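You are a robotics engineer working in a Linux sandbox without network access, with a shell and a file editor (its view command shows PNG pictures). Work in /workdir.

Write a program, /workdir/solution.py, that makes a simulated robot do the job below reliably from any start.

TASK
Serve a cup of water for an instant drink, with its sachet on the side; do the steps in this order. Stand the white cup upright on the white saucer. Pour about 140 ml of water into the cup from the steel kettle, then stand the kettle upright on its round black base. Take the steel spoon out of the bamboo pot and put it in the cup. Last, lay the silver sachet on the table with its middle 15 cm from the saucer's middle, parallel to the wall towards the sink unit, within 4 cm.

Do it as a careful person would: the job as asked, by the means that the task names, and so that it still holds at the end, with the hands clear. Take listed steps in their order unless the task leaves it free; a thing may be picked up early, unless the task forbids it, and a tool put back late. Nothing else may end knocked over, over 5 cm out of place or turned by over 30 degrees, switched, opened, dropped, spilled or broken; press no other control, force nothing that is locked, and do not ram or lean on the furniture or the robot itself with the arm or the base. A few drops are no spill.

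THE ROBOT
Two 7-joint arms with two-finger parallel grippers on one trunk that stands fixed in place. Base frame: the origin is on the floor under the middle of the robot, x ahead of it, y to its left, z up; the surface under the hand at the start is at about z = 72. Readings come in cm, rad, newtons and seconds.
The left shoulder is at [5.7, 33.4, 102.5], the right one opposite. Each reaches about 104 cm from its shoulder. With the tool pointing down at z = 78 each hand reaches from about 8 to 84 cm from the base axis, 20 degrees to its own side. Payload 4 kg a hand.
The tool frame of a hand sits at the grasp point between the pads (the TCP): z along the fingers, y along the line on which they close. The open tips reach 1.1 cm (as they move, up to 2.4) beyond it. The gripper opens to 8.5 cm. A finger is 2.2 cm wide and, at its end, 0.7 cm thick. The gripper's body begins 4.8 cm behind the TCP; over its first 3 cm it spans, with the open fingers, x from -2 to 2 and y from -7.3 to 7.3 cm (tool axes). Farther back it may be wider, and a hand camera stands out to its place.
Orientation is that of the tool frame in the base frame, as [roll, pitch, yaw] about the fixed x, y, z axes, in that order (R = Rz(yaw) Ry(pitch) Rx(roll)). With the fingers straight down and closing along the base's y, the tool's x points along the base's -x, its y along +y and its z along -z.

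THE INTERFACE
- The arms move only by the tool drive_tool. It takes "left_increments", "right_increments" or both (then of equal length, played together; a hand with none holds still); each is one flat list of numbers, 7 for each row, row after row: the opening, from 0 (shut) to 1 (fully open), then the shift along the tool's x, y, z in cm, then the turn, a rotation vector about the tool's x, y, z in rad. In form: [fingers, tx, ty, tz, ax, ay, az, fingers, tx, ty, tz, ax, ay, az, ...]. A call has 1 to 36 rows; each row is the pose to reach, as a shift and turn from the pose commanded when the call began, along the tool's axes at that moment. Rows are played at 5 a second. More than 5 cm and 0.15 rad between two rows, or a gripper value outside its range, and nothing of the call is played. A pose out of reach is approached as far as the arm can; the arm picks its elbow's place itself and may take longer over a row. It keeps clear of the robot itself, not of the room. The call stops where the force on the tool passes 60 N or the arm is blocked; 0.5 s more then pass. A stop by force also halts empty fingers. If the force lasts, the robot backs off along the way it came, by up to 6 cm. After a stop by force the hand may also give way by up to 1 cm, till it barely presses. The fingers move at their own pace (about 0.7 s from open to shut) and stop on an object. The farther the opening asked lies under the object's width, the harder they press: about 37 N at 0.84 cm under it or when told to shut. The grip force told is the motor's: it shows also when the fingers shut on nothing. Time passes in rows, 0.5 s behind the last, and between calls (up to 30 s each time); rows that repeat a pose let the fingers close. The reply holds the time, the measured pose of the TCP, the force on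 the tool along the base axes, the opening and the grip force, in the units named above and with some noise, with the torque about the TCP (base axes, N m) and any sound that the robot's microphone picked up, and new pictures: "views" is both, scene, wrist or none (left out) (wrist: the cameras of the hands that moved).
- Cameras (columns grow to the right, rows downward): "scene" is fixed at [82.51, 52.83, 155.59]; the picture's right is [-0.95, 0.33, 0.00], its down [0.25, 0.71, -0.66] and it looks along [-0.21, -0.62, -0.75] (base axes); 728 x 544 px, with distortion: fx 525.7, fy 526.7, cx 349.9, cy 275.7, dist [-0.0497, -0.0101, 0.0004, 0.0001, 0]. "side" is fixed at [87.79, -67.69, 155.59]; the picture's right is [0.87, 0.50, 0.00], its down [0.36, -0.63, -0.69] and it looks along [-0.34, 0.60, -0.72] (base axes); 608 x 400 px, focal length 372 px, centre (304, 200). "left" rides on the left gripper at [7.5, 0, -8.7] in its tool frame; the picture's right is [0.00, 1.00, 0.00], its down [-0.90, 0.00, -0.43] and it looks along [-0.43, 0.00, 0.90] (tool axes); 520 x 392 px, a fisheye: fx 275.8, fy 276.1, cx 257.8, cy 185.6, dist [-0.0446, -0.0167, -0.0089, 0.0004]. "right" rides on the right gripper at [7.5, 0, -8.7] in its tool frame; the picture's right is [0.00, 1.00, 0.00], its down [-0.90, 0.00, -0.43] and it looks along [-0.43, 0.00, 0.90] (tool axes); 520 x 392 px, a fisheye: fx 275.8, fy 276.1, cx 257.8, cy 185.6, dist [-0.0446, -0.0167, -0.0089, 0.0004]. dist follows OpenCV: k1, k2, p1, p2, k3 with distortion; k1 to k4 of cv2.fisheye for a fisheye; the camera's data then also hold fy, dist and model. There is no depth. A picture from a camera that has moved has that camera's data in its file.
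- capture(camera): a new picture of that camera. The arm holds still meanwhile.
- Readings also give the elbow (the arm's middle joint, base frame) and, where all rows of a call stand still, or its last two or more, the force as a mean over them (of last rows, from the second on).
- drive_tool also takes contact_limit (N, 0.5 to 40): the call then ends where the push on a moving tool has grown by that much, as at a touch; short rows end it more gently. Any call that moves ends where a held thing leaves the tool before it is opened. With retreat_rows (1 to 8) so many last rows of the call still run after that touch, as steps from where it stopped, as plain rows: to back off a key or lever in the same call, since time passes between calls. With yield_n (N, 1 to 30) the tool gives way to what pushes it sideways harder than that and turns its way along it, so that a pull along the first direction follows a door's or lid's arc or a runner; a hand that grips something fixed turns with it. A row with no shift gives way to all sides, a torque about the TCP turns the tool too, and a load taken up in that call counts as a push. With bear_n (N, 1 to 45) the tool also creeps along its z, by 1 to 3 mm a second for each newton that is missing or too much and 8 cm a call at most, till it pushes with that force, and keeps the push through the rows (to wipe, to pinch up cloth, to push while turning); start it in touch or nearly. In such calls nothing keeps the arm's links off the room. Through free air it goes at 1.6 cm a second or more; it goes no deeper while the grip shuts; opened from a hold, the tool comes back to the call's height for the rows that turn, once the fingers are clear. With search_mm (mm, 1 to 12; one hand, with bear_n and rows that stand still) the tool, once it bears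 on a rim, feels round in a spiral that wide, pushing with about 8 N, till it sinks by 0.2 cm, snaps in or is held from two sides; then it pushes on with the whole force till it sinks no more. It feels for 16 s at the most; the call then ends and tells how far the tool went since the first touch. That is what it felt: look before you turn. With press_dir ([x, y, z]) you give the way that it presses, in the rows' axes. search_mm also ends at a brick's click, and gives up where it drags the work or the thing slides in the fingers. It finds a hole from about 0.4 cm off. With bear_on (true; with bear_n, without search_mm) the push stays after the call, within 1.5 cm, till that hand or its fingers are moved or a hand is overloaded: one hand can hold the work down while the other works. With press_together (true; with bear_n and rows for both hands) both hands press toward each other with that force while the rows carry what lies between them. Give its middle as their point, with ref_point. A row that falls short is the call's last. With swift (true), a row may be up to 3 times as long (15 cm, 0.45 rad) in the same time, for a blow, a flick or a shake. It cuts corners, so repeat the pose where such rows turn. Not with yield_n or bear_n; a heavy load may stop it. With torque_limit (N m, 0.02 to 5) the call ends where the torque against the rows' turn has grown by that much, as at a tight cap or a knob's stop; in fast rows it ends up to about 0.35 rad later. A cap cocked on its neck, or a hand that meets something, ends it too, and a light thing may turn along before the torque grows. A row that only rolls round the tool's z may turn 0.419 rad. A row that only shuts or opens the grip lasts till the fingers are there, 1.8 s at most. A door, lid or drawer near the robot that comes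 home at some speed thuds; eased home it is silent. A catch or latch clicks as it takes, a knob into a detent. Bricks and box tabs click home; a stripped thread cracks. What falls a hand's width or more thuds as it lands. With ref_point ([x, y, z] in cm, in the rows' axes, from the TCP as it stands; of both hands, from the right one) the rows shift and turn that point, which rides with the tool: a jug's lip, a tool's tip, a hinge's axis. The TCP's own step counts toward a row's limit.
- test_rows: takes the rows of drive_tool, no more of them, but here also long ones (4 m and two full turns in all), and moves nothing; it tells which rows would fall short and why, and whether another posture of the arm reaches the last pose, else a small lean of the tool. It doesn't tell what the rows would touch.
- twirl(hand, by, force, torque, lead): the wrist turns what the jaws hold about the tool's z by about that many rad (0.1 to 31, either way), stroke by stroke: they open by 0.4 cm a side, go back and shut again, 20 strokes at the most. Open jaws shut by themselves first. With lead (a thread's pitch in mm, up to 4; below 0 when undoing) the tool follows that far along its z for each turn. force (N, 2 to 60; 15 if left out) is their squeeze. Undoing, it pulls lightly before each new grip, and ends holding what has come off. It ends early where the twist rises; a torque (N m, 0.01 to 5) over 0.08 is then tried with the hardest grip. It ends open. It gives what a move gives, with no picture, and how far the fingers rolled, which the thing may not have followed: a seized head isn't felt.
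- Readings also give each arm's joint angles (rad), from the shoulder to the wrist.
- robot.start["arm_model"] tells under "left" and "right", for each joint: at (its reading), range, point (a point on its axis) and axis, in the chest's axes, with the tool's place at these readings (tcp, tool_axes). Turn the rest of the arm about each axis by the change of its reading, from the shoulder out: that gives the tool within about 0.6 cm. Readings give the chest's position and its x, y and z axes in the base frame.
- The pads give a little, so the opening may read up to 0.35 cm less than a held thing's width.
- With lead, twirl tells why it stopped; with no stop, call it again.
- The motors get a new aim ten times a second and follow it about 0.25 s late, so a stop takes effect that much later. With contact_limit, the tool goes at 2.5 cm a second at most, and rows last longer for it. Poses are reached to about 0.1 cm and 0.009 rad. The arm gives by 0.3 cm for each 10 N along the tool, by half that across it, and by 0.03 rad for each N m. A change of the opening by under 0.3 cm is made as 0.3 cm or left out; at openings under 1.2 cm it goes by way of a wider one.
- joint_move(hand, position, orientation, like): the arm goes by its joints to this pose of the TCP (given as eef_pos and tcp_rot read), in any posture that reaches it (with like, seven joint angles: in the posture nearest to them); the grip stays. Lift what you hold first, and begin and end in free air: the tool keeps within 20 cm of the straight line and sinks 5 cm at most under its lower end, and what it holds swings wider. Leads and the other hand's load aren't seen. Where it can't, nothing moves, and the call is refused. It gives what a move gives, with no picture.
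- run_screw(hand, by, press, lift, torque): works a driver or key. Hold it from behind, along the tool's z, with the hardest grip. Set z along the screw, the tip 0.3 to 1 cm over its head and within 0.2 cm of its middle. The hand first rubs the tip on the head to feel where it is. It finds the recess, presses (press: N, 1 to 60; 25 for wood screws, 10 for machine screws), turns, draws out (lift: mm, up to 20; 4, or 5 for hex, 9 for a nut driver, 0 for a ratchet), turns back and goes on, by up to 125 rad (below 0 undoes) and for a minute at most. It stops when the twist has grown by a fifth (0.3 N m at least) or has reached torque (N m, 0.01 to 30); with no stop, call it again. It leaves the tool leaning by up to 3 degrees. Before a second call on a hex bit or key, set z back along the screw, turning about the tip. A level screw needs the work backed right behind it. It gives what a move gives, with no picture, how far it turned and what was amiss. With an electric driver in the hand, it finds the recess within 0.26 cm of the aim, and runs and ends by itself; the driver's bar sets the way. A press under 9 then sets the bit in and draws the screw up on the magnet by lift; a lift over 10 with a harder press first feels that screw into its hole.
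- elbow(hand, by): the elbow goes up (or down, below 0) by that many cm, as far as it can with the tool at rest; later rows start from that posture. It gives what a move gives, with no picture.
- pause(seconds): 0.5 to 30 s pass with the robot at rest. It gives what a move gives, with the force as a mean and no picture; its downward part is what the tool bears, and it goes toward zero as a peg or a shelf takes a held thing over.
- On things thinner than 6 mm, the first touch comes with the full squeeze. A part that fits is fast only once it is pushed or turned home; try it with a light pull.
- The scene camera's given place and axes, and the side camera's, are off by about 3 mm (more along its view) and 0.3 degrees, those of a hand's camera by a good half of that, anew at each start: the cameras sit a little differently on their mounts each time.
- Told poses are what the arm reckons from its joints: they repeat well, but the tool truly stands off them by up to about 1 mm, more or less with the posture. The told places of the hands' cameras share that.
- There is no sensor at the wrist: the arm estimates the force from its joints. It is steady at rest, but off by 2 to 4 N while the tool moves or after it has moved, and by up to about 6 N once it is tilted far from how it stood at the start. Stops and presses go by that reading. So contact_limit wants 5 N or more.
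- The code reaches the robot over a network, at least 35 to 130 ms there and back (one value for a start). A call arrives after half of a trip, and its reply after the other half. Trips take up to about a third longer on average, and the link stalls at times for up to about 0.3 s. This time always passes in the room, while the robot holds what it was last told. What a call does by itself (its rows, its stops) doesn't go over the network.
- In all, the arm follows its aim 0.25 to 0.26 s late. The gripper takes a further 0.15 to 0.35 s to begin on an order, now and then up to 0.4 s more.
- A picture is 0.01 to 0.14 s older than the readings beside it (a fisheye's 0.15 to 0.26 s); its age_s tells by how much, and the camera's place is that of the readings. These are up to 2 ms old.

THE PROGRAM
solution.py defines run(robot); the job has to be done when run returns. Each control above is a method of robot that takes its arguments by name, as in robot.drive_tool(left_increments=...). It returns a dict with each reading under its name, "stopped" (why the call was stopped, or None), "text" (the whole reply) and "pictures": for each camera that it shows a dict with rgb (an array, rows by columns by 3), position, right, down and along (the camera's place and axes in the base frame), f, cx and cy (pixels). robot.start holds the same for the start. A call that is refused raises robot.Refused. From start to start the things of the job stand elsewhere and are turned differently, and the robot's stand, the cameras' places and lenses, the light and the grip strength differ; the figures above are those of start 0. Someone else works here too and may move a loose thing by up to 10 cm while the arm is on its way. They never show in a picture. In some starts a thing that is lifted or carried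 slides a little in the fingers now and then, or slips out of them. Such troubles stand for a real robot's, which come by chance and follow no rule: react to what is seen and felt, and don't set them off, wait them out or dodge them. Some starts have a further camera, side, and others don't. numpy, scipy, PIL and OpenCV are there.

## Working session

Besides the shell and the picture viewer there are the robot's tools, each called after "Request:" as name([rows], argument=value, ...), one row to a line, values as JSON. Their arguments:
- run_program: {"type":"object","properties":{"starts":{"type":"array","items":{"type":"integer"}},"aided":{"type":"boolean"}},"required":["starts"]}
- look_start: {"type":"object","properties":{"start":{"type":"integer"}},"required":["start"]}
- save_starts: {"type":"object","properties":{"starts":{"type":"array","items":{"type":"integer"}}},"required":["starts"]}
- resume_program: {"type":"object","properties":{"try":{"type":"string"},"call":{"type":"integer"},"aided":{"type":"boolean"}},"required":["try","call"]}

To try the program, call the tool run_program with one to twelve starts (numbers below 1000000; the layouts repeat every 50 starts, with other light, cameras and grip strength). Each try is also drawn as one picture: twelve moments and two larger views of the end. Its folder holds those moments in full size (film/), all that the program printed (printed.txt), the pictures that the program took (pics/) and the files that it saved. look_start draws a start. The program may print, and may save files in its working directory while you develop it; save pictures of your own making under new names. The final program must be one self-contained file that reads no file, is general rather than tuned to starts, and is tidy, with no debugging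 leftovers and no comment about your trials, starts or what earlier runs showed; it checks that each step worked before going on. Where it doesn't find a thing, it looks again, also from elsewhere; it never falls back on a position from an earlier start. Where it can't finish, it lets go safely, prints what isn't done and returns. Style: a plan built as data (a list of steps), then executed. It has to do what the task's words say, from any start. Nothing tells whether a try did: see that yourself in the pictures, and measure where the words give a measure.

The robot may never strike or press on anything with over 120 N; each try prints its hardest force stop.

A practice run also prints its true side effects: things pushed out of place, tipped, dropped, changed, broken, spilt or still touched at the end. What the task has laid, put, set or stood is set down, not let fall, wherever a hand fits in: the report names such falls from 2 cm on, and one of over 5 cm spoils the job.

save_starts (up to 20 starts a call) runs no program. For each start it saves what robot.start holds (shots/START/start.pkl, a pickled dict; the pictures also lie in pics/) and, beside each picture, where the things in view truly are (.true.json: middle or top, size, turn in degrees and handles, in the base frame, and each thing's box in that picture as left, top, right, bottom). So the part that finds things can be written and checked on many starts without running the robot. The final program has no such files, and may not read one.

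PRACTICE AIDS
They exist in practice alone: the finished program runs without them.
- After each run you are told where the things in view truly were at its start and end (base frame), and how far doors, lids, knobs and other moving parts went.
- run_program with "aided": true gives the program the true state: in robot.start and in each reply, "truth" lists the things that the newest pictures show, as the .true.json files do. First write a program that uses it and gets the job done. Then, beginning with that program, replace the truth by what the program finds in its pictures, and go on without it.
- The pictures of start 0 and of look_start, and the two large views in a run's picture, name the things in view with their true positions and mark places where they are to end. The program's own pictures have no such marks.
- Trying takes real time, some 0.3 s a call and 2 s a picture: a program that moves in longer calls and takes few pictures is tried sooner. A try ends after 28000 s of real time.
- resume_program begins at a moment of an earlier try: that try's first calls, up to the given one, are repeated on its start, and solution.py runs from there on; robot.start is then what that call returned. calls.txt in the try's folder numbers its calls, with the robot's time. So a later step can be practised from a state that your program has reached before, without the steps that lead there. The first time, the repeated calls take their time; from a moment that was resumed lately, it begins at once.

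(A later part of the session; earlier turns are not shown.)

```bash
cd /workdir; cat src/a_geometry.py src/b_arms.py
```

```text
"""Serve a cup of water on its saucer, with a spoon in it and a drink sachet beside it.

Lengths are in cm and angles in rad. A pose is a pair (place, rotation matrix) in the base frame.
"""
from collections import namedtuple
from itertools import product

import cv2
import numpy as np
from scipy.spatial.transform import Rotation

TABLE = 72.0
TALLEST = 24.0  # nothing on the table stands higher
UP = np.array([0.0, 0.0, 1.0])
DEG = np.pi / 180


class Trouble(Exception):
    """A step could not go on as planned."""


# ---------------------------------------------------------------- geometry

def unit(v):
    return np.asarray(v, float) / np.linalg.norm(v)


def toward(heading):
    return np.array([np.cos(heading), np.sin(heading), 0.0])


def heading_of(v):
    return np.arctan2(v[1], v[0])


def wrap(angle):
    return (angle + np.pi) % (2 * np.pi) - np.pi


def apart(a, b):
    return np.hypot(a[0] - b[0], a[1] - b[1])


def turn(vector):
    return Rotation.from_rotvec(vector).as_matrix()


def turn_vector(matrix):
    return Rotation.from_matrix(matrix).as_rotvec()


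def frame(z, x):
    """The rotation with this z axis, and its x axis as near to x as it can be."""
    z = unit(z)
    x = unit(x - np.dot(x, z) * z)
    return np.column_stack([x, np.cross(z, x), z])


def compose(a, b):
    return a[0] + a[1] @ b[0], a[1] @ b[1]


def inverse(pose):
    return -pose[1].T @ pose[0], pose[1].T


def raised(pose, height):
    return pose[0] + height * UP, pose[1]


def backed(pose, length):
    return pose[0] - length * pose[1][:, 2], pose[1]


def steps_between(a, b, shift, angle):
    return max(1, int(np.ceil(max(np.linalg.norm(b[0] - a[0]) / shift,
                                  np.linalg.norm(turn_vector(a[1].T @ b[1])) / angle) - 1e-6)))


def between(a, b, count):
    """Even steps from pose a, which is left out, to pose b."""
    parts = np.arange(1, count + 1)[:, None] / count
    return list(zip(a[0] + parts * (b[0] - a[0]), a[1] @ turn(parts * turn_vector(a[1].T @ b[1]))))


# ---------------------------------------------------------------- arms

OPEN = 8.5
CAMERA = (np.array([7.5, 0.0, -8.7]), frame([-0.43, 0.0, 0.903], np.array([1.0, 0.0, 0.0])))
# Balls (x, y, z, radius) round the gripper's body, its camera and the wrist, in the tool frame.
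WRIST_BALLS = np.array([[0, 0, -7.5, 2.9], [0, 0, -11.5, 4.3], [0, 0, -16, 4.7], [0, 0, -21, 4.7],
                        [0, 0, -26, 4.9], [0, 0, -31, 5.3], [7.3, 0, -10.2, 2.7], [-5, 0, -11, 2.5],
                        [6, 2.2, -17.5, 2.6], [6, -2.2, -17.5, 2.6]])
# Upright cylinders (x, y, radius, top) round the robot's own stand.
STAND = [(0, 0, 4, 200), (6, 33, 5.5, 108), (6, -33, 5.5, 108)] + [(4, y, 13, 74) for y in range(-36, 37, 9)]
SHELF = (23, 133)  # how far the wall shelf stands out, and the height of its underside
EASY_TORQUE = 33  # N m; with a tenth more the shoulder gives way
HOME = np.array([-1.0, 0.4, -0.9, 1.55, 0.35, 1.4, 1.3])  # joint angles with the hand high and to its own side
USUAL_JOINTS = [-1.6, 0.1, -2.0, 0.8, -1.0, 0.8, -2.7], [0.6, 1.8, 0.6, 2.0, 1.0, 1.8, 2.7]  # from, to

Way = namedtuple('Way', 'cost poses label', defaults=[None])


def fingertip(opening):
    """How far the fingers' ends reach beyond the TCP."""
    return 2.35 - 1.25 * (opening / OPEN) ** 2.5


def finger_balls(opening):
    half = opening / 2
    side = [[0, half + 0.4, 0.6, 1.2], [0, half + 0.8, -1.5, 1.4], [0, half + 1.4, -3.8, 1.7],
            [0, 3.6 + 0.35 * half, -6.5, 2.1]]
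    return np.vstack([side, np.multiply(side, [1, -1, 1, 1])])


def gap_to(posts, centres, radii):
    """The least gap between upright cylinders (x, y, radius, top) and each set of balls."""
    x, y, radius, top = np.array(posts, float).T
    side, above = np.hypot(centres[..., :1] - x, centres[..., 1:2] - y) - radius, centres[..., 2:] - top
    gap = np.hypot(np.maximum(side, 0), np.maximum(above, 0)) + np.minimum(np.maximum(side, above), 0)
    return (gap - radii[:, None]).min((1, 2))


class Chain:
    """Kinematics of one arm, for many postures at once."""

    def __init__(self, start, name):
        model, chest = start['arm_model'][name], np.array(start['chest position'])
        self.zero = np.array(model['at'])
        self.points = np.array(model['point']) + chest
        self.axes = np.array([unit(axis) for axis in model['axis']])
        self.tcp = np.array(model['tcp']) + chest
        self.tool = Rotation.from_matrix(np.transpose(model['tool_axes'])).as_matrix()
        self.low, self.high = np.array(model['range']).T
        self.low[[1, 3]] = -0.6, 0.25  # keep away from leaning back and from a straight elbow

    def forward(self, q):
        """Tool places and rotations, and the joints' points and axes."""
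        rot, shift = np.tile(np.eye(3), (len(q), 1, 1)), np.zeros((len(q), 3))
        points, axes = np.empty((len(q), 7, 3)), np.empty((len(q), 7, 3))
        for i in range(7):
            points[:, i], axes[:, i] = rot @ self.points[i] + shift, rot @ self.axes[i]
            rot = rot @ turn(np.outer(q[:, i] - self.zero[i], self.axes[i]))
            shift = points[:, i] - rot @ self.points[i]
        return rot @ self.tcp + shift, rot @ self.tool, points, axes

    def approach(self, q, place, rot, rounds):
        """Least-motion steps toward a pose, as the arm's controller takes them; also the miss in cm."""
        for left in range(rounds, -1, -1):
            at, facing, points, axes = self.forward(q)
            error = np.hstack([(place - at) / 100, turn_vector(rot @ facing.transpose(0, 2, 1))])
            if not left:
                return q, np.linalg.norm(error * [100, 100, 100, 30, 30, 30], axis=1)
            jac = np.concatenate([np.cross(axes, at[:, None] - points) / 100, axes], 2)
            for _ in range(2):
                gram = jac.transpose(0, 2, 1) @ jac + 2e-4 * np.eye(6)
                step = (jac @ np.linalg.solve(gram, error[..., None]))[..., 0]
                jac[((q <= self.low) & (step < 0)) | ((q >= self.high) & (step > 0))] = 0
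            q = np.clip(q + step / np.maximum(1, np.abs(step).max(1, keepdims=True) / 0.4), self.low, self.high)

    def strain(self, q, weight):
        """The torque in N m on the shoulder from the arm itself and a weight (x, y, z, kg) in the tool frame."""
        at, facing, points, axes = self.forward(q)
        masses = [(1.92, points[:, 3]), (2.1, points[:, 5]), (1.07, at), (weight[3], at + facing @ weight[:3])]
        moment = sum(kilos * (place - points[:, 1]) for kilos, place in masses)
        return 0.0981 * np.abs(np.cross(moment, axes[:, 1])[:, 2])

    def balls(self, q, on_tool):
        """Centres and radii of balls round the arm (the upper arm's come first) and round on_tool."""
        at, facing, points, _ = self.forward(q)
        parts = np.linspace(0, 1, 5)[None, :, None]
        shoulder, elbow, wrist = (points[:, i, None] for i in (1, 3, 5))
        links = [(shoulder + parts * (elbow - shoulder))[:, 2:], (elbow + parts * (wrist - elbow))[:, 1:4]]
        tool = at[:, None] + on_tool[:, :3] @ facing.transpose(0, 2, 1)
        return np.concatenate(links + [tool], 1), np.r_[[5.5] * 3, [5.0] * 3, on_tool[:, 3]]


class Hand:
    """One arm with its gripper and camera: plans ways through the room and drives along them."""

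    def __init__(self, robot, name, readings, room):
        self.robot, self.name, self.readings, self.room = robot, name, readings, room
        self.chain = Chain(robot.start, name)
        self.random = np.random.default_rng(0)
        self.other = None
        self.load = np.zeros((0, 4))
        self.asked, self.aim, self.taken_at = OPEN, self.pose, None

    def read(self, what):
        return np.array(self.readings[f'{self.name}_{what}'], float)

    @property
    def pose(self):
        return self.read('eef_pos'), Rotation.from_euler('xyz', self.read('tcp_rot')).as_matrix()

    @property
    def joints(self):
        return self.read('joint angles')

    @property
    def opening(self):
        return float(self.read('opening'))

    def call(self, control, **arguments):
        try:
            reply = getattr(self.robot, control)(**arguments)
        except self.robot.Refused as refusal:
            raise Trouble(f'{control} was refused: {refusal}') from None
        self.readings.update(reply)
        return reply

    def look(self):
        return Picture(self.call('capture', camera=self.name)['pictures'][self.name], self.pose, self.opening)

    # planning

    def clearance(self, q, near=(), taken=None, opening=OPEN, load=None):
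        """The least gap to the room and the rest of the robot.

        Fingers and load may touch the things named in near, and the thing named by taken is left out.
        """
        load = self.load if load is None else load
        centres, radii = self.chain.balls(q, np.vstack([WRIST_BALLS, finger_balls(opening), load]))
        body = 6 + len(WRIST_BALLS)
        gaps = [gap_to(STAND, centres[:, 3:], radii[3:]) - 1, self.room.gap(centres, radii, (taken, *near)),
                self.room.gap(centres[:, :body], radii[:body], [taken]),
                (centres[..., 2] - radii)[:, :body if near or taken else None].min(1) - self.room.floor]
        theirs, sizes = self.other.chain.balls(self.other.joints[None],
                                               np.vstack([WRIST_BALLS, finger_balls(OPEN), self.other.load]))
        squares = (centres ** 2).sum(2)[..., None] + (theirs[0] ** 2).sum(1) - 2 * centres @ theirs[0].T
        gaps.append((np.sqrt(np.maximum(squares, 0)) - radii[:, None] - sizes).min((1, 2)) - 3)
        return np.min(gaps, 0)

    def rate(self, q, paths, burden=None, **room):
        """Follow paths (as many poses each) from the postures q: the cost of each, infinite if it can't be done.

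        A burden is a pair: the indices of some poses, and the weight that the arm has to hold up there.
        """
        counts = [max(steps_between(path[i], path[i + 1], 6, 0.25) for path in paths) for i in range(len(paths[0]) - 1)]
        fine = [[path[0]] + [pose for i, n in enumerate(counts) for pose in between(path[i], path[i + 1], n)]
                for path in paths]
        each = len(q) // len(paths)
        miss, strain, gap, margin, wrist = (np.full(len(q), value) for value in (0, 0, np.inf, np.inf, np.inf))
        for index, poses in enumerate(zip(*fine)):
            place, rot = (np.repeat(part, each, 0) for part in zip(*poses))
            q, error = self.chain.approach(q, place, rot, 3)
            miss, gap = np.maximum(miss, error), np.minimum(gap, self.clearance(q, **room))
            margin = np.c_[margin, q - self.chain.low, self.chain.high - q].min(1)
            wrist = np.minimum(wrist, q[:, 5])
            if burden and index in np.cumsum([0] + counts)[burden[0]]:
                strain = np.maximum(strain, self.chain.strain(q, burden[1]))
        cost = (0.5 * np.maximum(0, 3 - gap) ** 2 + 25 * np.maximum(0, 0.3 - margin) ** 2
                + 6 * np.clip(0.5 - wrist, 0, 1) + 0.5 * np.maximum(0, strain - EASY_TORQUE) ** 2)
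        return np.where((miss < 0.3) & (gap > 0.2), cost, np.inf)

    def rank(self, ways, **room):
        """Triples (cost, way, first posture) of the ways that the arm can follow, the best first."""
        ways = [way for way in ways if np.isfinite(way.cost)]
        if not ways:
            return []
        tries = max(6, 240 // len(ways))
        seeds = self.random.uniform(*USUAL_JOINTS, (len(ways), tries, 7))
        seeds[:, 0] = self.joints
        place, rot = (np.repeat(part, tries, 0) for part in zip(*(way.poses[0] for way in ways)))
        q = self.chain.approach(np.clip(seeds.reshape(-1, 7), self.chain.low, self.chain.high), place, rot, 25)[0]
        cost = self.rate(q, [way.poses for way in ways], **room) + np.repeat([way.cost for way in ways], tries)
        cost += 0.25 * np.linalg.norm(q - self.joints, axis=1)
        return [(cost[i], ways[i // tries], q[i]) for i in np.argsort(cost) if np.isfinite(cost[i])]

    def route(self, goal):
        """Postures that lead to the goal along clear straight lines in joint space, or None."""
        start = self.joints
        need = min(2.0, self.clearance(np.array([start, goal])).min() - 0.3)
        parts = np.linspace(0, 1, 16)[:, None]
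        detours = self.random.normal(0, 1, (150, 7)) * self.random.uniform(0.1, 0.7, (150, 1))
        vias = np.clip((start + goal) / 2 + detours, self.chain.low + 0.1, self.chain.high - 0.1)
        vias = sorted(vias, key=lambda via: np.linalg.norm(via - start) + np.linalg.norm(goal - via))
        for via in [(start + goal) / 2] + vias:
            line = np.vstack([start + parts * (via - start), via + parts * (goal - via)])
            if self.clearance(line).min() > need:
                return [via, goal]
        return None

    def begin(self, ways, **room):
        """Go by the joints to the first pose of the best way, and return that way."""
        for _, way, q in self.rank(ways, **room)[:6]:
            route = self.route(q)
            if route:
                self.travel(route)
                self.follow([way.poses[0]])
                return way
        raise Trouble(f'the {self.name} arm finds no clear way')

    def choose(self, ways, **room):
        """The best of the ways that lead on from the present pose."""
        costs = self.rate(np.tile(self.joints, (len(ways), 1)), [[self.aim] + way.poses for way in ways], **room)
        costs += [way.cost for way in ways]
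        if not np.isfinite(costs.min()):
            raise Trouble(f'the {self.name} arm finds no clear way on')
        return ways[int(np.argmin(costs))]

    # moving

    def set_joints(self, q):
        place, rot = (part[0] for part in self.chain.forward(q[None])[:2])
        reply = self.call('joint_move', hand=self.name, position=place.tolist(), like=q.tolist(),
                          orientation=Rotation.from_matrix(rot).as_euler('xyz').tolist())
        self.aim = self.pose
        if reply['stopped']:
            raise Trouble(f'the {self.name} arm was stopped on its way')

    def travel(self, route):
        """Drive the tool along the route if the arm would keep near its postures, else move the joints themselves."""
        ends = [self.joints] + route
        line = np.vstack([np.linspace(a, b, 2 + int(np.abs(b - a).max() / 0.05))[1:] for a, b in zip(ends, route)])
        poses, kept = list(zip(*self.chain.forward(line)[:2])), [self.aim]
        for pose, then in zip(poses, poses[1:]):
            if steps_between(kept[-1], then, 4.5, 0.14) > 1:
                kept.append(pose)
        kept = kept[1:] + poses[-1:]
        track = [(self.joints[None], [0])]
        for pose in kept:
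            track.append(self.chain.approach(track[-1][0], *pose, 4))
        track, miss = (np.concatenate(part) for part in zip(*track))
        smooth = miss.max() < 0.5 and np.abs(np.diff(track, axis=0)).max() < 0.4
        if (smooth and np.abs(track[-1] - route[-1]).max() < 0.7
                and self.clearance(track).min() > min(1.5, self.clearance(line).min() - 0.3)):
            self.follow(kept, 4.6, 0.145)
            route = route[-1:]
        for goal in route:
            change = np.abs(goal - self.joints).max()
            if change > 0.15:
                for q in np.linspace(self.joints, goal, 2 + int(change))[1:]:
                    self.set_joints(q)

    def drive(self, rows, **options):
        """Play rows (pose, opening) in one call. Returns why it stopped, or None."""
        to_tool, numbers = inverse(self.aim), []
        for pose, opening in rows:
            shift, rot = compose(to_tool, pose)
            numbers += [min(1.0, max(0.0, opening / OPEN)), *shift, *turn_vector(rot)]
        options[f'{self.name}_increments'] = [float(number) for number in numbers]
        stopped = self.call('drive_tool', **options)['stopped']
        self.aim, self.asked = rows[-1]
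        if stopped or steps_between(self.aim, self.pose, 1.2, 0.15) > 1:
            self.aim = self.pose
            return stopped or 'fell short'
        return None

    def rows(self, poses, shift, angle, opening=None):
        opening = self.asked if opening is None else opening
        return [(pose, opening) for a, b in zip([self.aim] + poses, poses)
                for pose in between(a, b, steps_between(a, b, shift, angle))]

    def follow(self, poses, shift=3.0, angle=0.1, opening=None):
        """Move the tool through the poses, in steps of at most shift and angle."""
        rows = self.rows(poses, shift, angle, opening)
        for first in range(0, len(rows), 36):
            stopped = self.drive(rows[first:first + 36])
            if stopped:
                raise Trouble(f'{self.name} hand: {stopped}')

    def feel(self, pose, shift, limit=6):
        """Move gently toward the pose, reckoned from where the tool truly is. True if something was touched."""
        self.aim = self.pose
        return bool(self.drive(self.rows([pose], shift, 0.04)[:36], contact_limit=limit))

    def enclose(self, pose):
        """Bring the open fingers round a thing."""
        if self.feel(pose, 0.8, 8) and np.linalg.norm(self.pose[0] - pose[0]) > 0.5:
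            raise Trouble(f'the {self.name} fingers met something')

    def grip(self, opening):
        """Move the fingers alone. A stop halts them, so the order is then given once more."""
        if self.drive([(self.aim, opening)]):
            self.drive([(self.aim, opening)])

    def squeeze(self, opening, thinnest, thickest):
        self.grip(opening)
        if not thinnest < self.opening < thickest or self.read('gripper_force') < 2:
            raise Trouble(f'the {self.name} fingers closed to {self.opening:.1f} cm')
        self.taken_at = self.aim

    def release(self, opening):
        self.grip(opening)
        self.taken_at = None

    def let_go(self):
        """Put what the fingers still hold back where they took it, and draw the hand away."""
        if self.taken_at and self.opening > 0.25 and self.read('gripper_force') > 1:
            lift = max(2.0, self.aim[0][2] - self.taken_at[0][2])
            self.follow([raised(self.aim, 1), raised(self.taken_at, lift + 1), raised(self.taken_at, 2)], 2)
            self.feel(self.taken_at, 0.3)
        self.release(min(OPEN, self.opening + 2))
        if self.aim[0][2] < TABLE + TALLEST:
            self.drive(self.rows([backed(self.aim, 7), raised(backed(self.aim, 7), 4)], 1.5, 0.1))

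    def go_home(self):
        if np.abs(self.joints - HOME).max() < 0.2:
            return
        route = self.route(HOME)
        if not route:
            raise Trouble(f'the {self.name} arm finds no clear way home')
        self.travel(route)
```

```bash
cd /workdir; cat src/c_vision.py; cat dev/hook.py; cat dev/build.sh
```

```text
# ---------------------------------------------------------------- seeing

Thing = namedtuple('Thing', 'place heading', defaults=[0.0])  # the middle of its foot, and the way its x axis points
# Points in a thing's frame where a cue holds. With normals they lie on an outline, outside which it does not hold.
Part = namedtuple('Part', 'cue weight points normals', defaults=[None])

# Heights over the cup's foot, and its inner radius there.
CUP_INSIDE = np.array([[0.7, 2.8], [1.2, 3.0], [1.5, 3.25], [2.0, 3.5], [3.0, 3.85], [4.5, 4.12], [6.0, 4.25]])
# Points along the middle of the kettle's handle.
HANDLE = np.array([[13.4, 0, 8.6], [13.8, 0, 10.4], [13.9, 0, 12.2], [13.8, 0, 14], [13.5, 0, 16], [12.6, 0, 17.9]])


def ring(centre, radii, heights, angles):
    """Points on circles about an upright axis: one row for each radius and height, one column for each angle."""
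    radii, heights = np.broadcast_arrays(radii, heights)
    outward = np.stack([np.cos(angles), np.sin(angles), 0 * angles], -1)
    return centre + radii[:, None, None] * outward + heights[:, None, None] * UP


def circle(radius, height, count=24, span=2 * np.pi):
    outward = ring(0, [1.0], [0.0], (np.arange(count) - count // 2) * span / count)[0]
    return radius * outward + height * UP, outward


def sides(*corners, count=8):
    """Points and normals along a line through the corners on a thing's left side, and along its mirror image."""
    corners = np.array(corners, float)
    at = np.linspace(0, len(corners) - 1, 2 * count + 1)[1::2]
    steps = np.diff(corners, axis=0)[at.astype(int)]
    points, normals = corners[at.astype(int)] + steps * (at % 1)[:, None], np.cross(UP, steps)
    normals /= np.linalg.norm(normals, axis=1, keepdims=True)
    return np.vstack([points, points * [1, -1, 1]]), np.vstack([normals, normals * [1, -1, 1]])


# How each thing looks from above, and some parts from the side.
LOOKS = {
    'saucer': [Part('grey', 4, *circle(7.4, 1.8)), Part('pale', 1, circle(6, 1.4, 12)[0])],
    'cup': [Part('grey', 4, *circle(4.8, 5.8)), Part('pale', 1, circle(4.2, 5.8, 12)[0]),
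            Part('grey', 1.5, *sides([5.4, 0.6, 4.9], [7.1, 0.6, 4.9], count=3))],
    'inside of the cup': [Part('grey', 1, circle(2.5, 5.8, 16)[0])],
    'rim': [Part(cue, weight, circle(radius, 0, 48)[0] @ turn([0, 2.5 * DEG, 0]) + 5.9 * UP)  # it may lean a little
            for cue, weight, radius in (('light', 2, 4.45), ('shade', 1, 3.98), ('shade', 1, 4.92))],
    'kettle': [Part('black', 3, *circle(5.75, 20.3)), Part('black', 0.5, circle(3, 20.6, 8)[0]),
               Part('black', 3.5, *sides([7, 1.6, 20.6], [12.6, 1.6, 20.6], count=5)),
               Part('black', 1.5, *sides([-8, 0.4, 19.9], [-5.3, 2.6, 20.1], count=3))],
    'switch': [Part('red or glaring', 1, np.array([[11.25, 0, 22.2]]))],
    'handle': [Part('dark', 3, HANDLE), Part('bare', 2, HANDLE + [2.6, 0, 0.7])],
    'base': [Part('black', 4, *circle(9.5, 1.5)), Part('black', 1, circle(4.5, 1.6, 8)[0])],
    'edge of the base': [Part('dark', 1, *circle(9.4, 0.2, 25, 2.7))],
    'foot on the base': [Part('black', 1, circle(8.0, 4.0, 25, 2.4)[0], UP)],
    'pot': [Part('dark', 4, *circle(3.55, 10)), Part('dark', 1, circle(1.5, 10, 8)[0])],
    'mug': [Part('green', 1, circle(3.2, height, 8)[0]) for height in (2, 5)] + [Part('pale', 2, *circle(3.85, 9.5))],
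    'sachet': [Part('pale', 0.5, *circle(3.9, 0.5)), Part('pale', 1, circle(1.8, 0.8, 8)[0]),
               Part('pale', 4, *sides([-3.25, 0, 0.5], [-3.25, 4.1, 0.5], [0, 4.1, 0.5], [3.25, 4.1, 0.5],
                                      [3.25, 0, 0.5], count=12))],
    'leaning spoon': [Part('bare', 1, *sides([-2.8, 0.75, 1.0], [2.2, 0.3, 8.5])),
                      Part('grey', 1, *sides([5.2, 1.8, 12.8], [6.2, 1.4, 14.4], [6.8, 0, 15.1], count=4))],
    'spoon': [Part('grey', 1, *sides([-8.6, 0.7, 0.4], [2.6, 0.3, 1], count=10)),
              Part('grey', 1, *sides([3.2, 0.5, 1], [4.4, 1.5, 1], [6, 1.8, 1], [7.8, 1.3, 1], [8.8, 0, 1], count=8))],
    'stirring spoon': [Part('grey', 1, *sides([7.6, 0.55, 8.4], [11.6, 0.7, 11.1]))],
}
ROUND = ('saucer', 'base', 'pot', 'mug')
DARK_CUES = ('black', 'dark', 'grey')


class Picture:
    """A hand camera's picture, and cues from -1 to 1 that tell the things from the wooden table."""

    def __init__(self, data, tool, opening):
        self.data = data
        self.rgb = np.asarray(data['rgb'], np.float32)
        self.eye = np.array(data['position'], float)
        self.axes = np.array([data['right'], data['down'], data['along']], float)
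        self.clear = self.beside_fingers(tool, opening)
        red, green, blue = np.moveaxis(cv2.GaussianBlur(self.rgb, (0, 0), 0.8) + 5, -1, 0)
        warm, tint, light = np.log(red / blue), np.log(green / red), red + green + blue
        lit = self.clear & (light > 0.6 * np.median(light[self.clear]))
        wood = lit & (warm > np.percentile(warm[lit], 80) - 0.2)
        warm, tint, light = warm - np.median(warm[wood]), tint - np.median(tint[wood]), light / np.median(light[wood])
        grey, bright = (-0.29 - warm) / 0.12, np.log(light / cv2.GaussianBlur(light, (0, 0), 5)) / 0.05
        cues = {'wood': np.minimum(-grey, (light - 0.3) / 0.1), 'grey': grey, 'light': bright, 'shade': -bright,
                'pale': np.minimum(np.minimum(grey, (light - 0.42) / 0.12), (0.3 - tint) / 0.08),
                'black': np.minimum(grey + 1, (0.55 - light) / 0.2), 'dark': (0.5 - light) / 0.15,
                'bare': (light - 0.2) / 0.1, 'green': np.minimum((tint - 0.35) / 0.1, (light - 0.2) / 0.1),
                'red': np.minimum((-0.4 - tint) / 0.1, (light - 0.15) / 0.1)}
        cues['red or glaring'] = np.maximum(cues['red'], np.minimum(grey, (light - 1.3) / 0.1))
        self.cues = {name: (np.clip(cue, -1, 1) * self.clear).astype(np.float32) for name, cue in cues.items()}

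    def beside_fingers(self, tool, opening):
        """The pixels that show the room, not the gripper or the lens's dark corners."""
        height, width = self.rgb.shape[:2]
        half, tip = opening / 2, 2.7 - 1.3 * opening / OPEN
        side = np.array([[2, 1, -4.2], [-1.3, half - 0.4, -2], [-1.3, half - 0.4, tip], [1.5, half - 0.4, tip],
                         [1.5, half + 1.4, tip], [1.8, half + 2.6, -1.5], [2.5, 8.5, -4.5]])
        line = self.project(tool[0] + np.vstack([side[::-1] * [1, -1, 1], side]) @ tool[1].T)
        clear = cv2.circle(np.zeros((height, width), np.uint8), (width // 2, height // 2), int(0.5 * width), 1, -1)
        return cv2.fillPoly(clear, [np.vstack([[0, height], line, [width, height]]).astype(np.int32)], 0) > 0

    def hide(self, foot, radius, height, cues=None):
        """Draw no conclusions from the part of the picture that an upright cylinder covers."""
        points = ring(foot, [radius], [0, height], np.arange(12) * 30 * DEG).reshape(-1, 3)
        hull = cv2.convexHull(self.project(points).astype(np.int32))
        for name in cues or self.cues:
            cv2.fillConvexPoly(self.cues[name], hull, 0)

    def project(self, points):
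        x, y, z = np.moveaxis((points - self.eye) @ self.axes.T, -1, 0)
        aside = np.hypot(x, y) + 1e-9
        angle = np.minimum(np.arctan2(aside, z), 1.35)
        scale = angle * np.polyval([*self.data['dist'][::-1], 1], angle ** 2) / aside
        lens = self.data
        return np.stack([lens['cx'] + lens['f'] * x * scale, lens['cy'] + lens['fy'] * y * scale], -1)

    def sample(self, image, points):
        """The image's values at a two-dimensional array of points; 0 outside it."""
        return cv2.remap(image, self.project(points).astype(np.float32), None, cv2.INTER_LINEAR)

    def match(self, parts, places, headings, margin):
        """How well a thing at each of these places, so turned, agrees with the picture: from -1 to 1."""
        cos, sin = np.cos(headings)[:, None], np.sin(headings)[:, None]

        def mean(cue, points):
            x, y, z = points.T
            there = places[:, None] + np.stack([cos * x - sin * y, sin * x + cos * y, z + 0 * cos], -1)
            return self.sample(self.cues[cue], there).mean(1)

        scores = [mean(cue, points) if normals is None else
                  (mean(cue, points - margin * normals) - mean(cue, points + margin * normals)) / 2
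                  for cue, _, points, normals in parts]
        return np.average(scores, 0, [part.weight for part in parts])


def agreement(pictures, parts, places, headings, margin):
    return sum(np.maximum(picture.match(parts, places, headings, margin), 0) ** 3 for picture in pictures) ** (1 / 3)


def spread(shifts, angles):
    x, y, angle = (part.ravel() for part in np.meshgrid(shifts, shifts, angles))
    return np.c_[x, y, 0 * x], angle


def around(place, reach, step):
    return place + spread(np.arange(-reach, reach + step / 2, step), [0])[0]


def refine(pictures, look, guess):
    """The best match close to the guess, in ever finer steps: (thing, how well it agrees)."""
    (place, heading), steps = guess, np.arange(-3, 4)
    for step, margin, angle in ((0.45, 0.6, 0.09), (0.2, 0.35, 0.04), (0.07, 0.2, 0.012)):
        shifts, angles = spread(steps * step, [0] if look in ROUND else steps * angle)
        scores = agreement(pictures, LOOKS[look], place + shifts, heading + angles, margin)
        best = scores >= scores.max() - 0.004
        place, heading = place + shifts[best].mean(0), heading + angles[best].mean()
    return Thing(place, wrap(heading)), agreement(pictures, LOOKS[look], place[None], np.array([heading]), 0.45)[0]


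def search(pictures, look, places):
    """The best match near any of these places, turned whichever way: (thing, how well it agrees)."""
    parts, turns = LOOKS[look], np.zeros(1) if look in ROUND else np.arange(24) * 15 * DEG
    if 'spoon' not in look:  # the other things' first two parts are round, which narrows the places down quickly
        places = places[np.argsort(-agreement(pictures, parts[:2], places, np.zeros(len(places)), 1.0))[:40]]
    scores = np.array([agreement(pictures, parts, places, np.full(len(places), heading), 0.9) for heading in turns])
    found = []
    for _ in range(3):
        row, column = np.unravel_index(np.argmax(scores), scores.shape)
        found.append(refine(pictures, look, Thing(places[column], turns[row])))
        scores[np.ix_(np.abs(wrap(turns - turns[row])) < 0.6, np.linalg.norm(places - places[column], axis=1) < 3)] = 0
    return max(found, key=lambda match: match[1])


def fits(pictures, look, thing, play, rises=(0,)):
    """How well the thing agrees with the least fitting of the pictures, if it may be a little off its place."""
    shifts, angles = spread(np.arange(-play, play + 0.1, 0.3), [thing.heading])
    return max(np.min([picture.match(LOOKS[look], thing.place + shifts + rise * UP, angles, 0.6)
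                       for picture in pictures], 0).max() for rise in rises)


def near_side(picture, look, place):
    """The middle of a round thing near this place, from the arc that it turns to the camera; None if there is none."""
    places = around(place, 6, 0.15)
    scores = picture.match(LOOKS[look], places, np.full(len(places), heading_of(picture.eye - place)), 0.3)
    return places[scores > scores.max() - 0.01].mean(0) if scores.max() > 0.3 else None


def table_span(pictures):
    """The x of the table's front edge and of the wall behind it."""
    xs, ys = np.arange(5, 135, 0.5), np.arange(-45, 40, 2.0)
    grid = np.stack(np.broadcast_arrays(xs[:, None], ys, TABLE), -1)
    wood = np.max([picture.sample(picture.cues['wood'], grid) for picture in pictures], 0)
    inside = np.cumsum((wood > 0.3).mean(1) - 0.35)
    wall = int(np.argmax(inside))
    return xs[np.argmin(inside[:wall + 1])], xs[wall]


def water_in(picture, cup):
    """The millilitres in the cup, from the line round its far wall below which the wall looks less red."""
    heights = np.arange(CUP_INSIDE[0, 0], 5.75, 0.05)
    radii = np.interp(heights, *CUP_INSIDE.T)
    wall = ring(cup, radii, heights, heading_of(cup - picture.eye) + np.linspace(-1.3, 1.3, 78))
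    strips = picture.sample(picture.rgb, wall).reshape(len(heights), -1, 6, 3).mean(2) + 5
    rise = cv2.filter2D(np.log(strips) @ [1.05, -0.5, -0.5], -1, np.r_[[-1] * 6, 0, [1] * 6][:, None] / 6)
    light = strips[heights > 1.7].mean((0, 2))  # the line fades in the shade
    score = np.average(np.clip(rise, -0.02, 0.08), 1, light ** 4) * (heights > 1.4) * (heights < 5.4)
    line = int(np.argmax(score))
    return float(np.sum(np.pi * radii[:line + 1] ** 2) * 0.05) if score[line] > 0.021 else 0.0


import pickle, time, traceback
LOG=[]
NAMES={'cup':'cup','saucer':'saucer','kettle':'electric kettle','base':'kettle base','sachet':'drink sachet','pot':'bamboo pot','spoon':'spoon'}
def truth(rep):
    t=rep.get('truth') or []
    if isinstance(t,dict): t=t['things']
    return {a['name']:a for a in t}
Hand.wait=lambda s,t:s.call('pause',seconds=float(t))
def true_thing(T,name):
    a=T.get(NAMES.get(name))
    if a is None: return None
    c=np.array(a.get('centre',a.get('top')),float); h=a['yaw']*DEG
    c=c-{'cup':1.35,'kettle':3.45}.get(name,0)*toward(h)
    c[2]=a['foot_top_z'][0] if name in('cup','kettle') else TABLE
    return Thing(c,h)
def true_kettle(t):
    K=t['electric kettle']
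    pts=[(K['centre'],[3.45,0,10.9]),(K['handles'][0],[13.92,0,12.5])]
    if 'kettle lid' in t: pts+=[(t['kettle lid']['centre'],[-0.05,0,20.6]),(t['kettle lid']['pivot'],[6.3,0,20.6])]
    if 'kettle switch' in t: pts+=[(t['kettle switch']['centre'],[10.6,0,21.7])]
    if len(pts)<3: return None
    A=np.array([p[0] for p in pts],float); B=np.array([p[1] for p in pts],float)
    Rk=Rotation.align_vectors(A-A.mean(0),B-B.mean(0))[0].as_matrix()
    return A.mean(0)-Rk@B.mean(0),Rk
_call=Hand.call
TAG=['']; QUIET=True
def call(self,control,**kw):
    rep=_call(self,control,**kw)
    if control=='capture' and 'pictures' in rep:
        pic=rep['pictures'][kw['camera']]
        LOG.append(dict(tag=TAG[0],cam=kw['camera'],pic=pic,truth=truth(rep),state={k:v for k,v in self.readings.items() if k not in('pictures','arm_model','truth','text')}))
    if 'text' in rep:
        r=self.readings; n=self.name
        open('trace.txt','a').write('%.1f %s %s %s p%s F%s M%s g%.2f/%.0f %s\n'%(r['clock'],TAG[0],n[0],control[:5],r[n+'_eef_pos'],r[n+'_force'],r[n+'_moment'],r[n+'_opening'],r[n+'_gripper_force'],rep['text'].split('chest axes')[-1].split(']]')[-1].replace('\n',' | ')[:300]))
    if rep.get('stopped') and not QUIET: print('   stop',self.name,TAG[0],rep['stopped'][:90])
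    return rep
Hand.call=call
def true_sight(T,name):
    if name=='sachet' and 'drink sachet' in T:
        a=true_thing(T,name); return Thing(a.place+0.6*toward(a.heading+np.pi/2),a.heading)
    if name=='spoon' and name in T: return Thing(on_table(T[name]['centre']),T[name]['yaw']*DEG)
    if name=='leaning spoon' and 'spoon' in T: return Thing(on_table(T['spoon']['centre'])-1.7*toward(T['spoon']['yaw']*DEG),T['spoon']['yaw']*DEG)
    return true_thing(T,name)
class DevJob(Job):
    verbose=True
    def sight(self,picture,name,*a,**k):
        global search
        _s=search; got=[]
        def spy(*x): got.append(_s(*x)); return got[-1]
        search=spy
        try: r=Job0.sight(self,picture,name,*a,**k)
        finally: search=_s
        LOG[-1]['tag']=name; LOG[-1]['things']={k:tuple(v) for k,v in self.things.items()}; t=true_sight(LOG[-1]['truth'],name); b,sc=got[0]
        e=(apart(b.place,t.place),abs(wrap(2*(b.heading-t.heading)))/2/DEG*(name not in ROUND)) if t else (-1,0)
        if name in('stirring spoon','leaning spoon') and sc<0.4: return r
        if sc<k.get('least',0.55)+0.1 or e[0]>0.6 or e[1]>5 or r>1.5: print('  see#%d %s off %.1f sc %.2f err %.1f %.0f'%(len(LOG)-1,name,r,sc,*e))
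        return r
    def find_rim(self,picture):
        r=Job0.find_rim(self,picture); LOG[-1]['tag']='rim'; LOG[-1]['things']={k:tuple(v) for k,v in self.things.items()}; t=true_thing(LOG[-1]['truth'],'cup')
        if not r or t and apart(t.place,self.things['cup'].place)>0.4: print('  rim#%d'%(len(LOG)-1),r,t and self.things['cup'].place-t.place)
        return r
    def confirm(self,hand,name,look=None,least=0.5):
        m=Picture.match; got=[]
        def spy(*a): got.append(m(*a)); return got[-1]
        Picture.match=spy
        try: Job0.confirm(self,hand,name,look,least)
        finally:
            Picture.match=m
            if got:
                LOG[-1]['tag']='held '+name; LOG[-1]['things']={k:tuple(v) for k,v in self.things.items()}; t=true_sight(LOG[-1]['truth'],name)
                e=apart(t.place,self.things[name].place) if t else -1
                if got[0].max()<1.4*least or e>0.6: print('  held#%d %s %.2f err %.1f'%(len(LOG)-1,look or name,got[0].max(),e))
    def cup_is_filled(self):
        r=Job0.cup_is_filled(self); print('  filled',r,WLOG); WLOG.clear(); return r
    def kettle_is_on_base(self):
        NS.clear(); r=Job0.kettle_is_on_base(self); T=LOG[-1]['truth']; k=true_kettle(T); b=T.get('kettle base')
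        LOG[-1]['tag']='foot'; LOG[-1]['things']={k:tuple(v) for k,v in self.things.items()}
        print('  on base',r,'top %.1f'%apart(self.things['kettle'].place,self.things['base'].place),'foot',len(NS)==2 and NS[0] is not None and NS[1] is not None and (NS[0]-NS[1])[:2].round(1),k and b and 'true %s tilt %.1f base %s'%((k[0]-on_table(b['centre'],BASE_TOP)).round(1),np.arccos(k[1][2,2])/DEG,b['centre'][:2])); return r
    def nudge_kettle(self):
        print('nudge',end=' '); Job0.nudge_kettle(self)
    def fill(self,tilt_to):
        self.note('pinch'); TAG[0]='fill'; Job0.fill(self,tilt_to); TAG[0]='back'; print('  water from %.1f deg:'%(53+0.8*WLOG.count('0')),' '.join(w for w in WLOG if w!='0')); WLOG.clear()
    def note(self,tag):
        if not self.verbose: return
        h=self.right; h.call('capture',camera=h.name); LOG[-1]['tag']=tag; T=LOG[-1]['truth']
        k=true_kettle(T) if 'electric kettle' in T else None
        if k is None: return
        want=compose(h.aim,inverse(self.hold)); e=turn_vector(want[1].T@k[1])/DEG
        tilt=np.arccos(k[1][2,2])/DEG; d=compose(k,(SPOUT,np.eye(3)))[0]-compose(want,(SPOUT,np.eye(3)))[0]
        print('  %s r%.0f t%.1f y%.0f sp %s g%.1f/%.0f'%(tag,e[0],-e[1],e[2],d.round(1),h.opening,h.read('gripper_force')))
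    def set_kettle_down(self,way):
        q=self.right.joints[None]
        for p0,p1 in zip([self.right.aim]+way.poses[:1],way.poses[:2]):
            for p in between(p0,p1,12): q=self.right.chain.approach(q,*p,3)[0]
        k=inverse(handle_hold()); st=self.right.chain.strain(q,np.r_[k[0]+k[1]@KETTLE_MIDDLE,KETTLE_KILOS])[0]
        if way.label.place[2]>73: print('  land d%.0f h%.0f side%.0f c%.1f strain %.1f'%(apart(self.things['base'].place,[5.7,-33.4]),way.label.heading/DEG,heading_of(way.label.place-self.things['base'].place)/DEG%360,way.cost,st),end=' ')
        print('F%.0f'%self.right.read('force')[2],end=' '); Job0.set_kettle_down(self,way)
    def juggle(self):
        h=self.left; f=Hand.follow
        def follow(poses,*a,**k):
            if h.taken_at and len(poses)==3:
                for i in range(4):
                    try: f(h,poses[:2],*a,**k); f(h,poses[:1],*a,**k)
                    except Trouble: print('  lost in round',i,'at',h.pose[0]); raise
                h.look(); t=LOG[-1]['truth'].get('spoon'); print('  held 4 rounds g%.2f/%.0f'%(h.opening,h.read('gripper_force')),t and compose(inverse(h.pose),(np.array(t['centre']),np.eye(3)))[0].round(1))
            f(h,poses,*a,**k)
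        h.follow=follow
    def dropper(self):
        """let the spoon fall at chosen points of its way to the cup"""
        h=self.left; f=Hand.follow; n=int(abs(self.things['cup'].place[0])*7)%len(DROPS); todo=DROPS[n:]+DROPS[:n]; cf=self.confirm; S=[]
        def confirm(hand,name,*a,**k): S[:]=[self.things[name]]; cf(hand,name,*a,**k)
        self.confirm=confirm
        def follow(poses,*a,**k):
            if h.taken_at and len(poses)==3 and a==(3.5,0.14):
                print('  lean %.0f'%(np.arccos(min(1,-h.aim[1][2,2]))/DEG),'g%.2f'%h.opening,end='')
                if todo:
                    d=todo.pop(0); rows=h.rows(poses[:2],*a); b=compose(inverse(h.aim),(S[0].place+6*toward(S[0].heading)+UP,np.eye(3)))
                    cup=self.things['cup'].place; bowl=lambda r:apart(compose(r[0],b)[0],cup)
                    i=next((i for i,r in enumerate(rows) if i>2 and bowl(r)<d),len(rows)-1)
                    h.drive(rows[:i+1]+[(rows[i][0],3.0)]*3); h.taken_at=None; h.look(); t=LOG[-1]['truth'].get('spoon'); LOG[-1]['tag']='dropped'
                    print('  DROP at %.1f:'%bowl(rows[i]),t and ((np.array(t['centre'])-on_table(cup)).round(1),t['yaw'],t.get('tilt')))
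                    raise Trouble('dropped')
            f(h,poses,*a,**k)
        h.follow=follow
    def spoon_shows_from_aside(self):
        global fits
        f=fits; got=[]
        def spy(*a): got.append(f(*a)); return got[-1]
        fits=spy
        try: r=Job0.spoon_shows_from_aside(self)
        finally: fits=f
        print('  aside#%d'%(len(LOG)-1),r,np.round(got,2)); return r
    def leant(self): self.cycle=[int(abs(self.things['cup'].place[0])*3)%2]
    def spoon_to_cup(self):
        if hasattr(self,'cycle'): self.cycle[0]+=1; SPOON_GRIPS[:]=[GRIPS0[1+self.cycle[0]%2]]; print('  grip',SPOON_GRIPS[0][0],end='')
        Job0.spoon_to_cup(self)
    def misput(self):
        for d,a,blind in ((7.5,320,1),(10,20,1),(6,100,1),(9,70,1)):
            at=self.cup_is_at_saucer; si=self.sight
            def fake():
                r=at(); s=self.things['saucer']; self.things['saucer']=Thing(s.place+d*toward(a*DEG))
                if blind: self.sight=lambda p,n,**k: 0 if n=='saucer' else si(p,n,**k)
                return r
            self.cup_is_at_saucer=fake
            try: self.cup_to_saucer()
            except Trouble as e: print('T',e); self.let_go()
            del self.cup_is_at_saucer; self.__dict__.pop('sight',None)
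            ok=self.cup_is_on_saucer(); T=LOG[-1]['truth']; print('misput',d,blind,ok,'off %.1f tilt'%apart(true_thing(T,'cup').place,true_thing(T,'saucer').place),T['cup']['tilt'],T['saucer']['centre'])
            if not ok: print(' redo',carry_out(self,PLAN[2]),LOG[-1]['truth']['cup']['tilt'],LOG[-1]['truth']['cup']['yaw'],LOG[-1]['truth']['saucer']['centre'])
    def crush(self):
        def lay(hand,poses):
            hand.follow([raised(poses[1],2)]); hand.enclose(poses[1])
            for o in CRUSH:
                hand.grip(7); hand.grip(o); hand.wait(0.5); print('%.1f:%.2f/%.1f'%(o,hand.opening,hand.read('gripper_force')),end=' ')
            hand.grip(OPEN); hand.follow([poses[0]])
        self.lay_sachet=lay; self.move_sachet([self.measure_sachet().place])
    def dump(self):
        hand=self.use(self.left); cup=self.things['cup']; ways=[]
        for side in cup.heading + np.arange(70, 291, 27.5) * DEG:
            for flip in (0,1):
                take=compose(pose_of(Thing(cup.place, side + np.pi / 2)), pinch([0, -4.45, 6], 0, flip, 0.7, 2.1))
                for sg in (1,-1):
                    ways.append(Way(0,[raised(take,12),take,raised(take,18),(take[0]+18*UP,turn(sg*115*DEG*toward(side+np.pi/2))@take[1])]))
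        w=hand.begin(ways,near=['cup','saucer'],opening=3.5).poses
        hand.follow([w[1]],1.5,opening=3.5); hand.grip(0); hand.follow(w[2:],1.5,0.06); hand.wait(3)
CRUSH=(5.2,0); DROPS=[7,5.5]; GRIPS0=list(SPOON_GRIPS)
Job0=Job; WLOG=[]; _water_in=water_in
def water_in(*a):
    w=_water_in(*a); WLOG.append('%.0f'%w); return w
NS=[]; _near_side=near_side
def near_side(*a):
    NS.append(_near_side(*a)); return NS[-1]
_run=run
def dev_run(robot,steps,cls=DevJob):
    """steps: digits = plan steps, words = methods"""
    job=cls(robot); ok=True
    try:
        for s in steps:
            TAG[0]=s
            if s.isdigit():
                st=PLAN[int(s)]; st=st._replace(actions=[getattr(cls,a.__name__) for a in st.actions],check=getattr(cls,st.check.__name__))
                if not carry_out(job,st): raise Trouble('step failed')
                continue
            r=getattr(job,s)()
            if r is not None and not r: print(s,r)
    except Trouble as e: print('TROUBLE in',s,e); ok=False
    except Exception: traceback.print_exc(file=__import__('sys').stdout); ok=False
    if LOG: pickle.dump(LOG,open('log.pkl','wb'))
    return job,ok
#!/bin/bash
# dev/build.sh step step ...  -> aided development build
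cd /workdir; cat src/[a-d]*.py dev/hook.py > solution.py
echo "np.set_printoptions(precision=2,suppress=True,linewidth=200)
def run(robot):
    dev_run(robot,'$*'.split())" >> solution.py
```

```bash
cd /workdir; ls runs | tail -12; for d in runs/045_start3 runs/046_*; do echo "== $d"; cut -c1-220 $d/printed.txt | head -40; done; cat dev/env.py; cat dev/ed.py
```

```text
045_start0
045_start1
045_start17
045_start25
045_start3
045_start4
046_start0
046_start1
046_start17
046_start25
046_start3
046_start4
== runs/045_start3
  see#10 saucer off 0.1 sc 0.45 err 0.1 0
  DROP at 10.5: (array([10.8, 13.3,  0.7]), -176.0, 7)
Trouble while trying to put the spoon in the cup: dropped.
  see#20 stirring spoon off inf sc 0.22 err -1.0 0
  see#21 stirring spoon off inf sc 0.25 err -1.0 0
  see#23 leaning spoon off inf sc 0.38 err 6.0 45
  see#24 leaning spoon off inf sc 0.53 err 7.1 60
Trouble while trying to put the spoon in the cup: the left arm finds no clear way.
  see#32 stirring spoon off inf sc 0.22 err -1.0 0
  see#33 stirring spoon off inf sc 0.24 err -1.0 0
  see#35 leaning spoon off inf sc 0.38 err 5.7 42
  see#36 leaning spoon off inf sc 0.45 err 9.2 49
Trouble while trying to put the spoon in the cup: the left arm finds no clear way.
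  see#40 stirring spoon off inf sc 0.30 err -1.0 0
  see#41 stirring spoon off inf sc 0.24 err -1.0 0
  see#43 leaning spoon off inf sc 0.41 err 6.7 54
  see#44 leaning spoon off inf sc 0.48 err 8.6 39
Trouble while trying to put the spoon in the cup: the left arm finds no clear way.
  see#48 stirring spoon off inf sc 0.18 err -1.0 0
  see#49 stirring spoon off inf sc 0.22 err -1.0 0
  see#51 leaning spoon off inf sc 0.38 err 5.8 44
  see#52 leaning spoon off inf sc 0.46 err 9.2 49
Trouble while trying to put the spoon in the cup: the left arm finds no clear way.
  see#56 stirring spoon off inf sc 0.29 err -1.0 0
  see#57 stirring spoon off inf sc 0.25 err -1.0 0
TROUBLE in 5 step failed
== runs/046_start0
  see#10 saucer off 0.1 sc 0.40 err 0.2 0
  grip -3.5  rim#16 True [0.3  0.31 0.  ]
Trouble while trying to put the spoon in the cup: the left arm finds no clear way.
  grip -2.6  held#26 spoon 0.48 err 0.2
Trouble while trying to put the spoon in the cup: the spoon seems to have moved.
  grip -3.5  rim#33 True [0.03 0.4  0.  ]
Trouble while trying to put the spoon in the cup: the left arm finds no clear way.
  grip -2.6  rim#41 True [0.12 0.4  0.  ]
  held#43 spoon 0.47 err 0.3
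  lean 35 g1.07  DROP at 2.8: (array([3.9, 1.4, 6.1]), -160.0, 36)
Trouble while trying to put the spoon in the cup: dropped.
  aside#47 True [1.]
== runs/046_start1
  see#10 saucer off 0.1 sc 0.41 err 0.3 0
Trouble while trying to put the spoon in the cup: left hand: stopped in row 5 (left hand): the held thing left the tool; the commanded pose is now the measured one.
  see#18 leaning spoon off 3.3 sc 0.78 err 1.7 1
  see#19 leaning spoon off 1.4 sc 0.69 err 2.2 15
  grip -3.5  lean 35 g1.25  DROP at 5.5: (array([ 4.2, 14.1,  0.9]), -94.0, 170)
Trouble while trying to put the spoon in the cup: dropped.
  aside#29 False [0.07 0.26]
  grip -2.6  see#39 spoon off inf sc 0.52 err 54.8 82
  see#40 spoon off inf sc 0.48 err 62.9 11
  held#46 spoon 0.42 err 0.3
Trouble while trying to put the spoon in the cup: the spoon seems to have moved.
  grip -3.5  lean 35 g1.22  DROP at 4.7: (array([ 3.1, 12.7,  1. ]), -96.0, 170)
Trouble while trying to put the spoon in the cup: dropped.
  see#57 stirring spoon off inf sc 0.43 err -1.0 0
  grip -2.6  see#68 spoon off inf sc 0.35 err 11.4 2
Trouble while trying to put the spoon in the cup: the left arm finds no clear way.
  see#70 stirring spoon off 0.8 sc 0.53 err -1.0 0
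  aside#73 False [0.04 0.16]
TROUBLE in 5 step failed
== runs/046_start17
  see#10 saucer off 0.2 sc 0.52 err 0.2 0
Trouble while trying to put the spoon in the cup: left hand: stopped in row 5 (left hand): the held thing left the tool; the commanded pose is now the measured one.
  see#19 leaning spoon off 3.0 sc 0.59 err 5.1 64
  grip -3.5  see#26 spoon off 11.9 sc 0.95 err 0.1 0
Trouble while trying to put the spoon in the cup: the left arm finds no clear way.
  grip -2.6Trouble while trying to put the spoon in the cup: the left arm finds no clear way.
  grip -3.5Trouble while trying to put the spoon in the cup: the left arm finds no clear way.
  grip -2.6Trouble while trying to put the spoon in the cup: the left arm finds no clear way.
TROUBLE in 5 step failed
== runs/046_start25
  see#10 saucer off 0.2 sc 0.47 err 0.3 0
Trouble while trying to put the spoon in the cup: left hand: stopped in row 10 (left hand): the held thing left the tool; the commanded pose is now the measured one.
  grip -2.6  held#27 spoon 0.47 err 0.2
Trouble while trying to put the spoon in the cup: the spoon seems to have moved.
  grip -3.5  rim#34 True [0.31 0.3  0.  ]
  lean 35 g1.19  DROP at 3.1: (array([1.3, 1.6, 6.6]), -120.0, 5)
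Trouble while trying to put the spoon in the cup: dropped.
  see#38 stirring spoon off 2.0 sc 0.75 err -1.0 0
  aside#41 True [0.36 0.7 ]
== runs/046_start3
  see#10 saucer off 0.1 sc 0.45 err 0.1 0
  grip -3.5Trouble while trying to put the spoon in the cup: the left arm finds no clear way.
  grip -2.6  held#26 spoon 0.44 err 0.1
Trouble while trying to put the spoon in the cup: the spoon seems to have moved.
  grip -3.5Trouble while trying to put the spoon in the cup: the left arm finds no clear way.
  grip -2.6  held#43 spoon 0.44 err 0.1
  lean 35 g1.08  DROP at 3.4: (array([6.3, 5.6, 4.8]), -141.0, 28)
Trouble while trying to put the spoon in the cup: dropped.
  see#45 stirring spoon off 1.5 sc 0.56 err -1.0 0
  aside#47 True [0.54]
== runs/046_start4
  see#10 saucer off 0.3 sc 0.47 err 0.3 0
  grip -2.6  held#18 spoon 0.48 err 0.3
Trouble while trying to put the spoon in the cup: the spoon seems to have moved.
  grip -3.5Trouble while trying to put the spoon in the cup: the left fingers closed to 0.0 cm.
  grip -2.6  see#35 spoon off 5.7 sc 0.96 err 0.1 0
  held#37 spoon 0.47 err 0.3
Trouble while trying to put the spoon in the cup: the spoon seems to have moved.
  grip -3.5  lean 35 g1.15  DROP at 5.5: (array([7.8, 9.3, 0.7]), 149.0, 7)
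Trouble while trying to put the spoon in the cup: dropped.
  grip -2.6  held#60 spoon 0.48 err 0.4
Trouble while trying to put the spoon in the cup: the spoon seems to have moved.
TROUBLE in 5 step failed
import sys,glob,json,pickle,time
src=''.join(open(f).read() for f in sorted(glob.glob('/workdir/src/[a-d]*.py')))+open('/workdir/dev/hook.py').read()
exec(compile(src,'all','exec'))
np.set_printoptions(precision=2,suppress=True,linewidth=200)
def logs(run): return pickle.load(open(sorted(glob.glob(f'/workdir/runs/{run}*'),key=len)[0]+'/log.pkl','rb'))
def shots(i):
    s=pickle.load(open(f'/workdir/shots/{i}/start.pkl','rb')); T={}
    for f in glob.glob(f'/workdir/shots/{i}/pics/*.true.json'):
        for t in json.load(open(f))['things']: T[t['name']]=t
    return s,T
def tile(ims,out,cols,tags=None,size=None):
    r=[]
    for i,im in enumerate(ims):
        im=np.clip(np.nan_to_num(im),0,255).astype(np.uint8)
        im=np.ascontiguousarray(im[:,:,::-1] if im.ndim==3 else np.dstack([im]*3))
        if size: im=cv2.resize(im,size,interpolation=cv2.INTER_AREA if size[0]<im.shape[1] else cv2.INTER_CUBIC)
        if tags: cv2.putText(im,str(tags[i]),(3,13),0,0.45,(0,255,255),1)
        r.append(im)
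    while len(r)%cols: r.append(r[0]*0)
    cv2.imwrite(out,np.vstack([np.hstack(r[i:i+cols]) for i in range(0,len(r),cols)]))
def pic_of(l):
    st=l['state']; h=l['cam']
    return Picture(l['pic'],(np.array(st[h+'_eef_pos']),Rotation.from_euler('xyz',st[h+'_tcp_rot']).as_matrix()),st[h+'_opening'])
def start_pics(s): return [pic_of(dict(state=s,cam=h,pic=s['pictures'][h])) for h in ('left','right')]
def true_all(T):
    t=T['pale worktable top']; t=np.array(t.get('top',t.get('centre')))
    D={n:true_thing(T,n) for n in ('saucer','cup','kettle','base','sachet')}
    if D['sachet']: D['sachet']=Thing(D['sachet'].place+0.6*toward(D['sachet'].heading+np.pi/2),D['sachet'].heading)
    D['pot']=Thing(t+[2.3,29,0]); D['mug']=Thing(t+[15.3,-38,0]); return D,t
import re
def sub(path, pairs):
    s=open(path).read()
    for a,b in pairs:
        assert s.count(a)==1,(path,s.count(a),a)
        s=s.replace(a,b)
    open(path,'w').write(s)
def cut(path,a,b,new):
    s=open(path).read(); i=s.index(a); j=s.index(b,i) if b else len(s); open(path,'w').write(s[:i]+new+s[j:])
```

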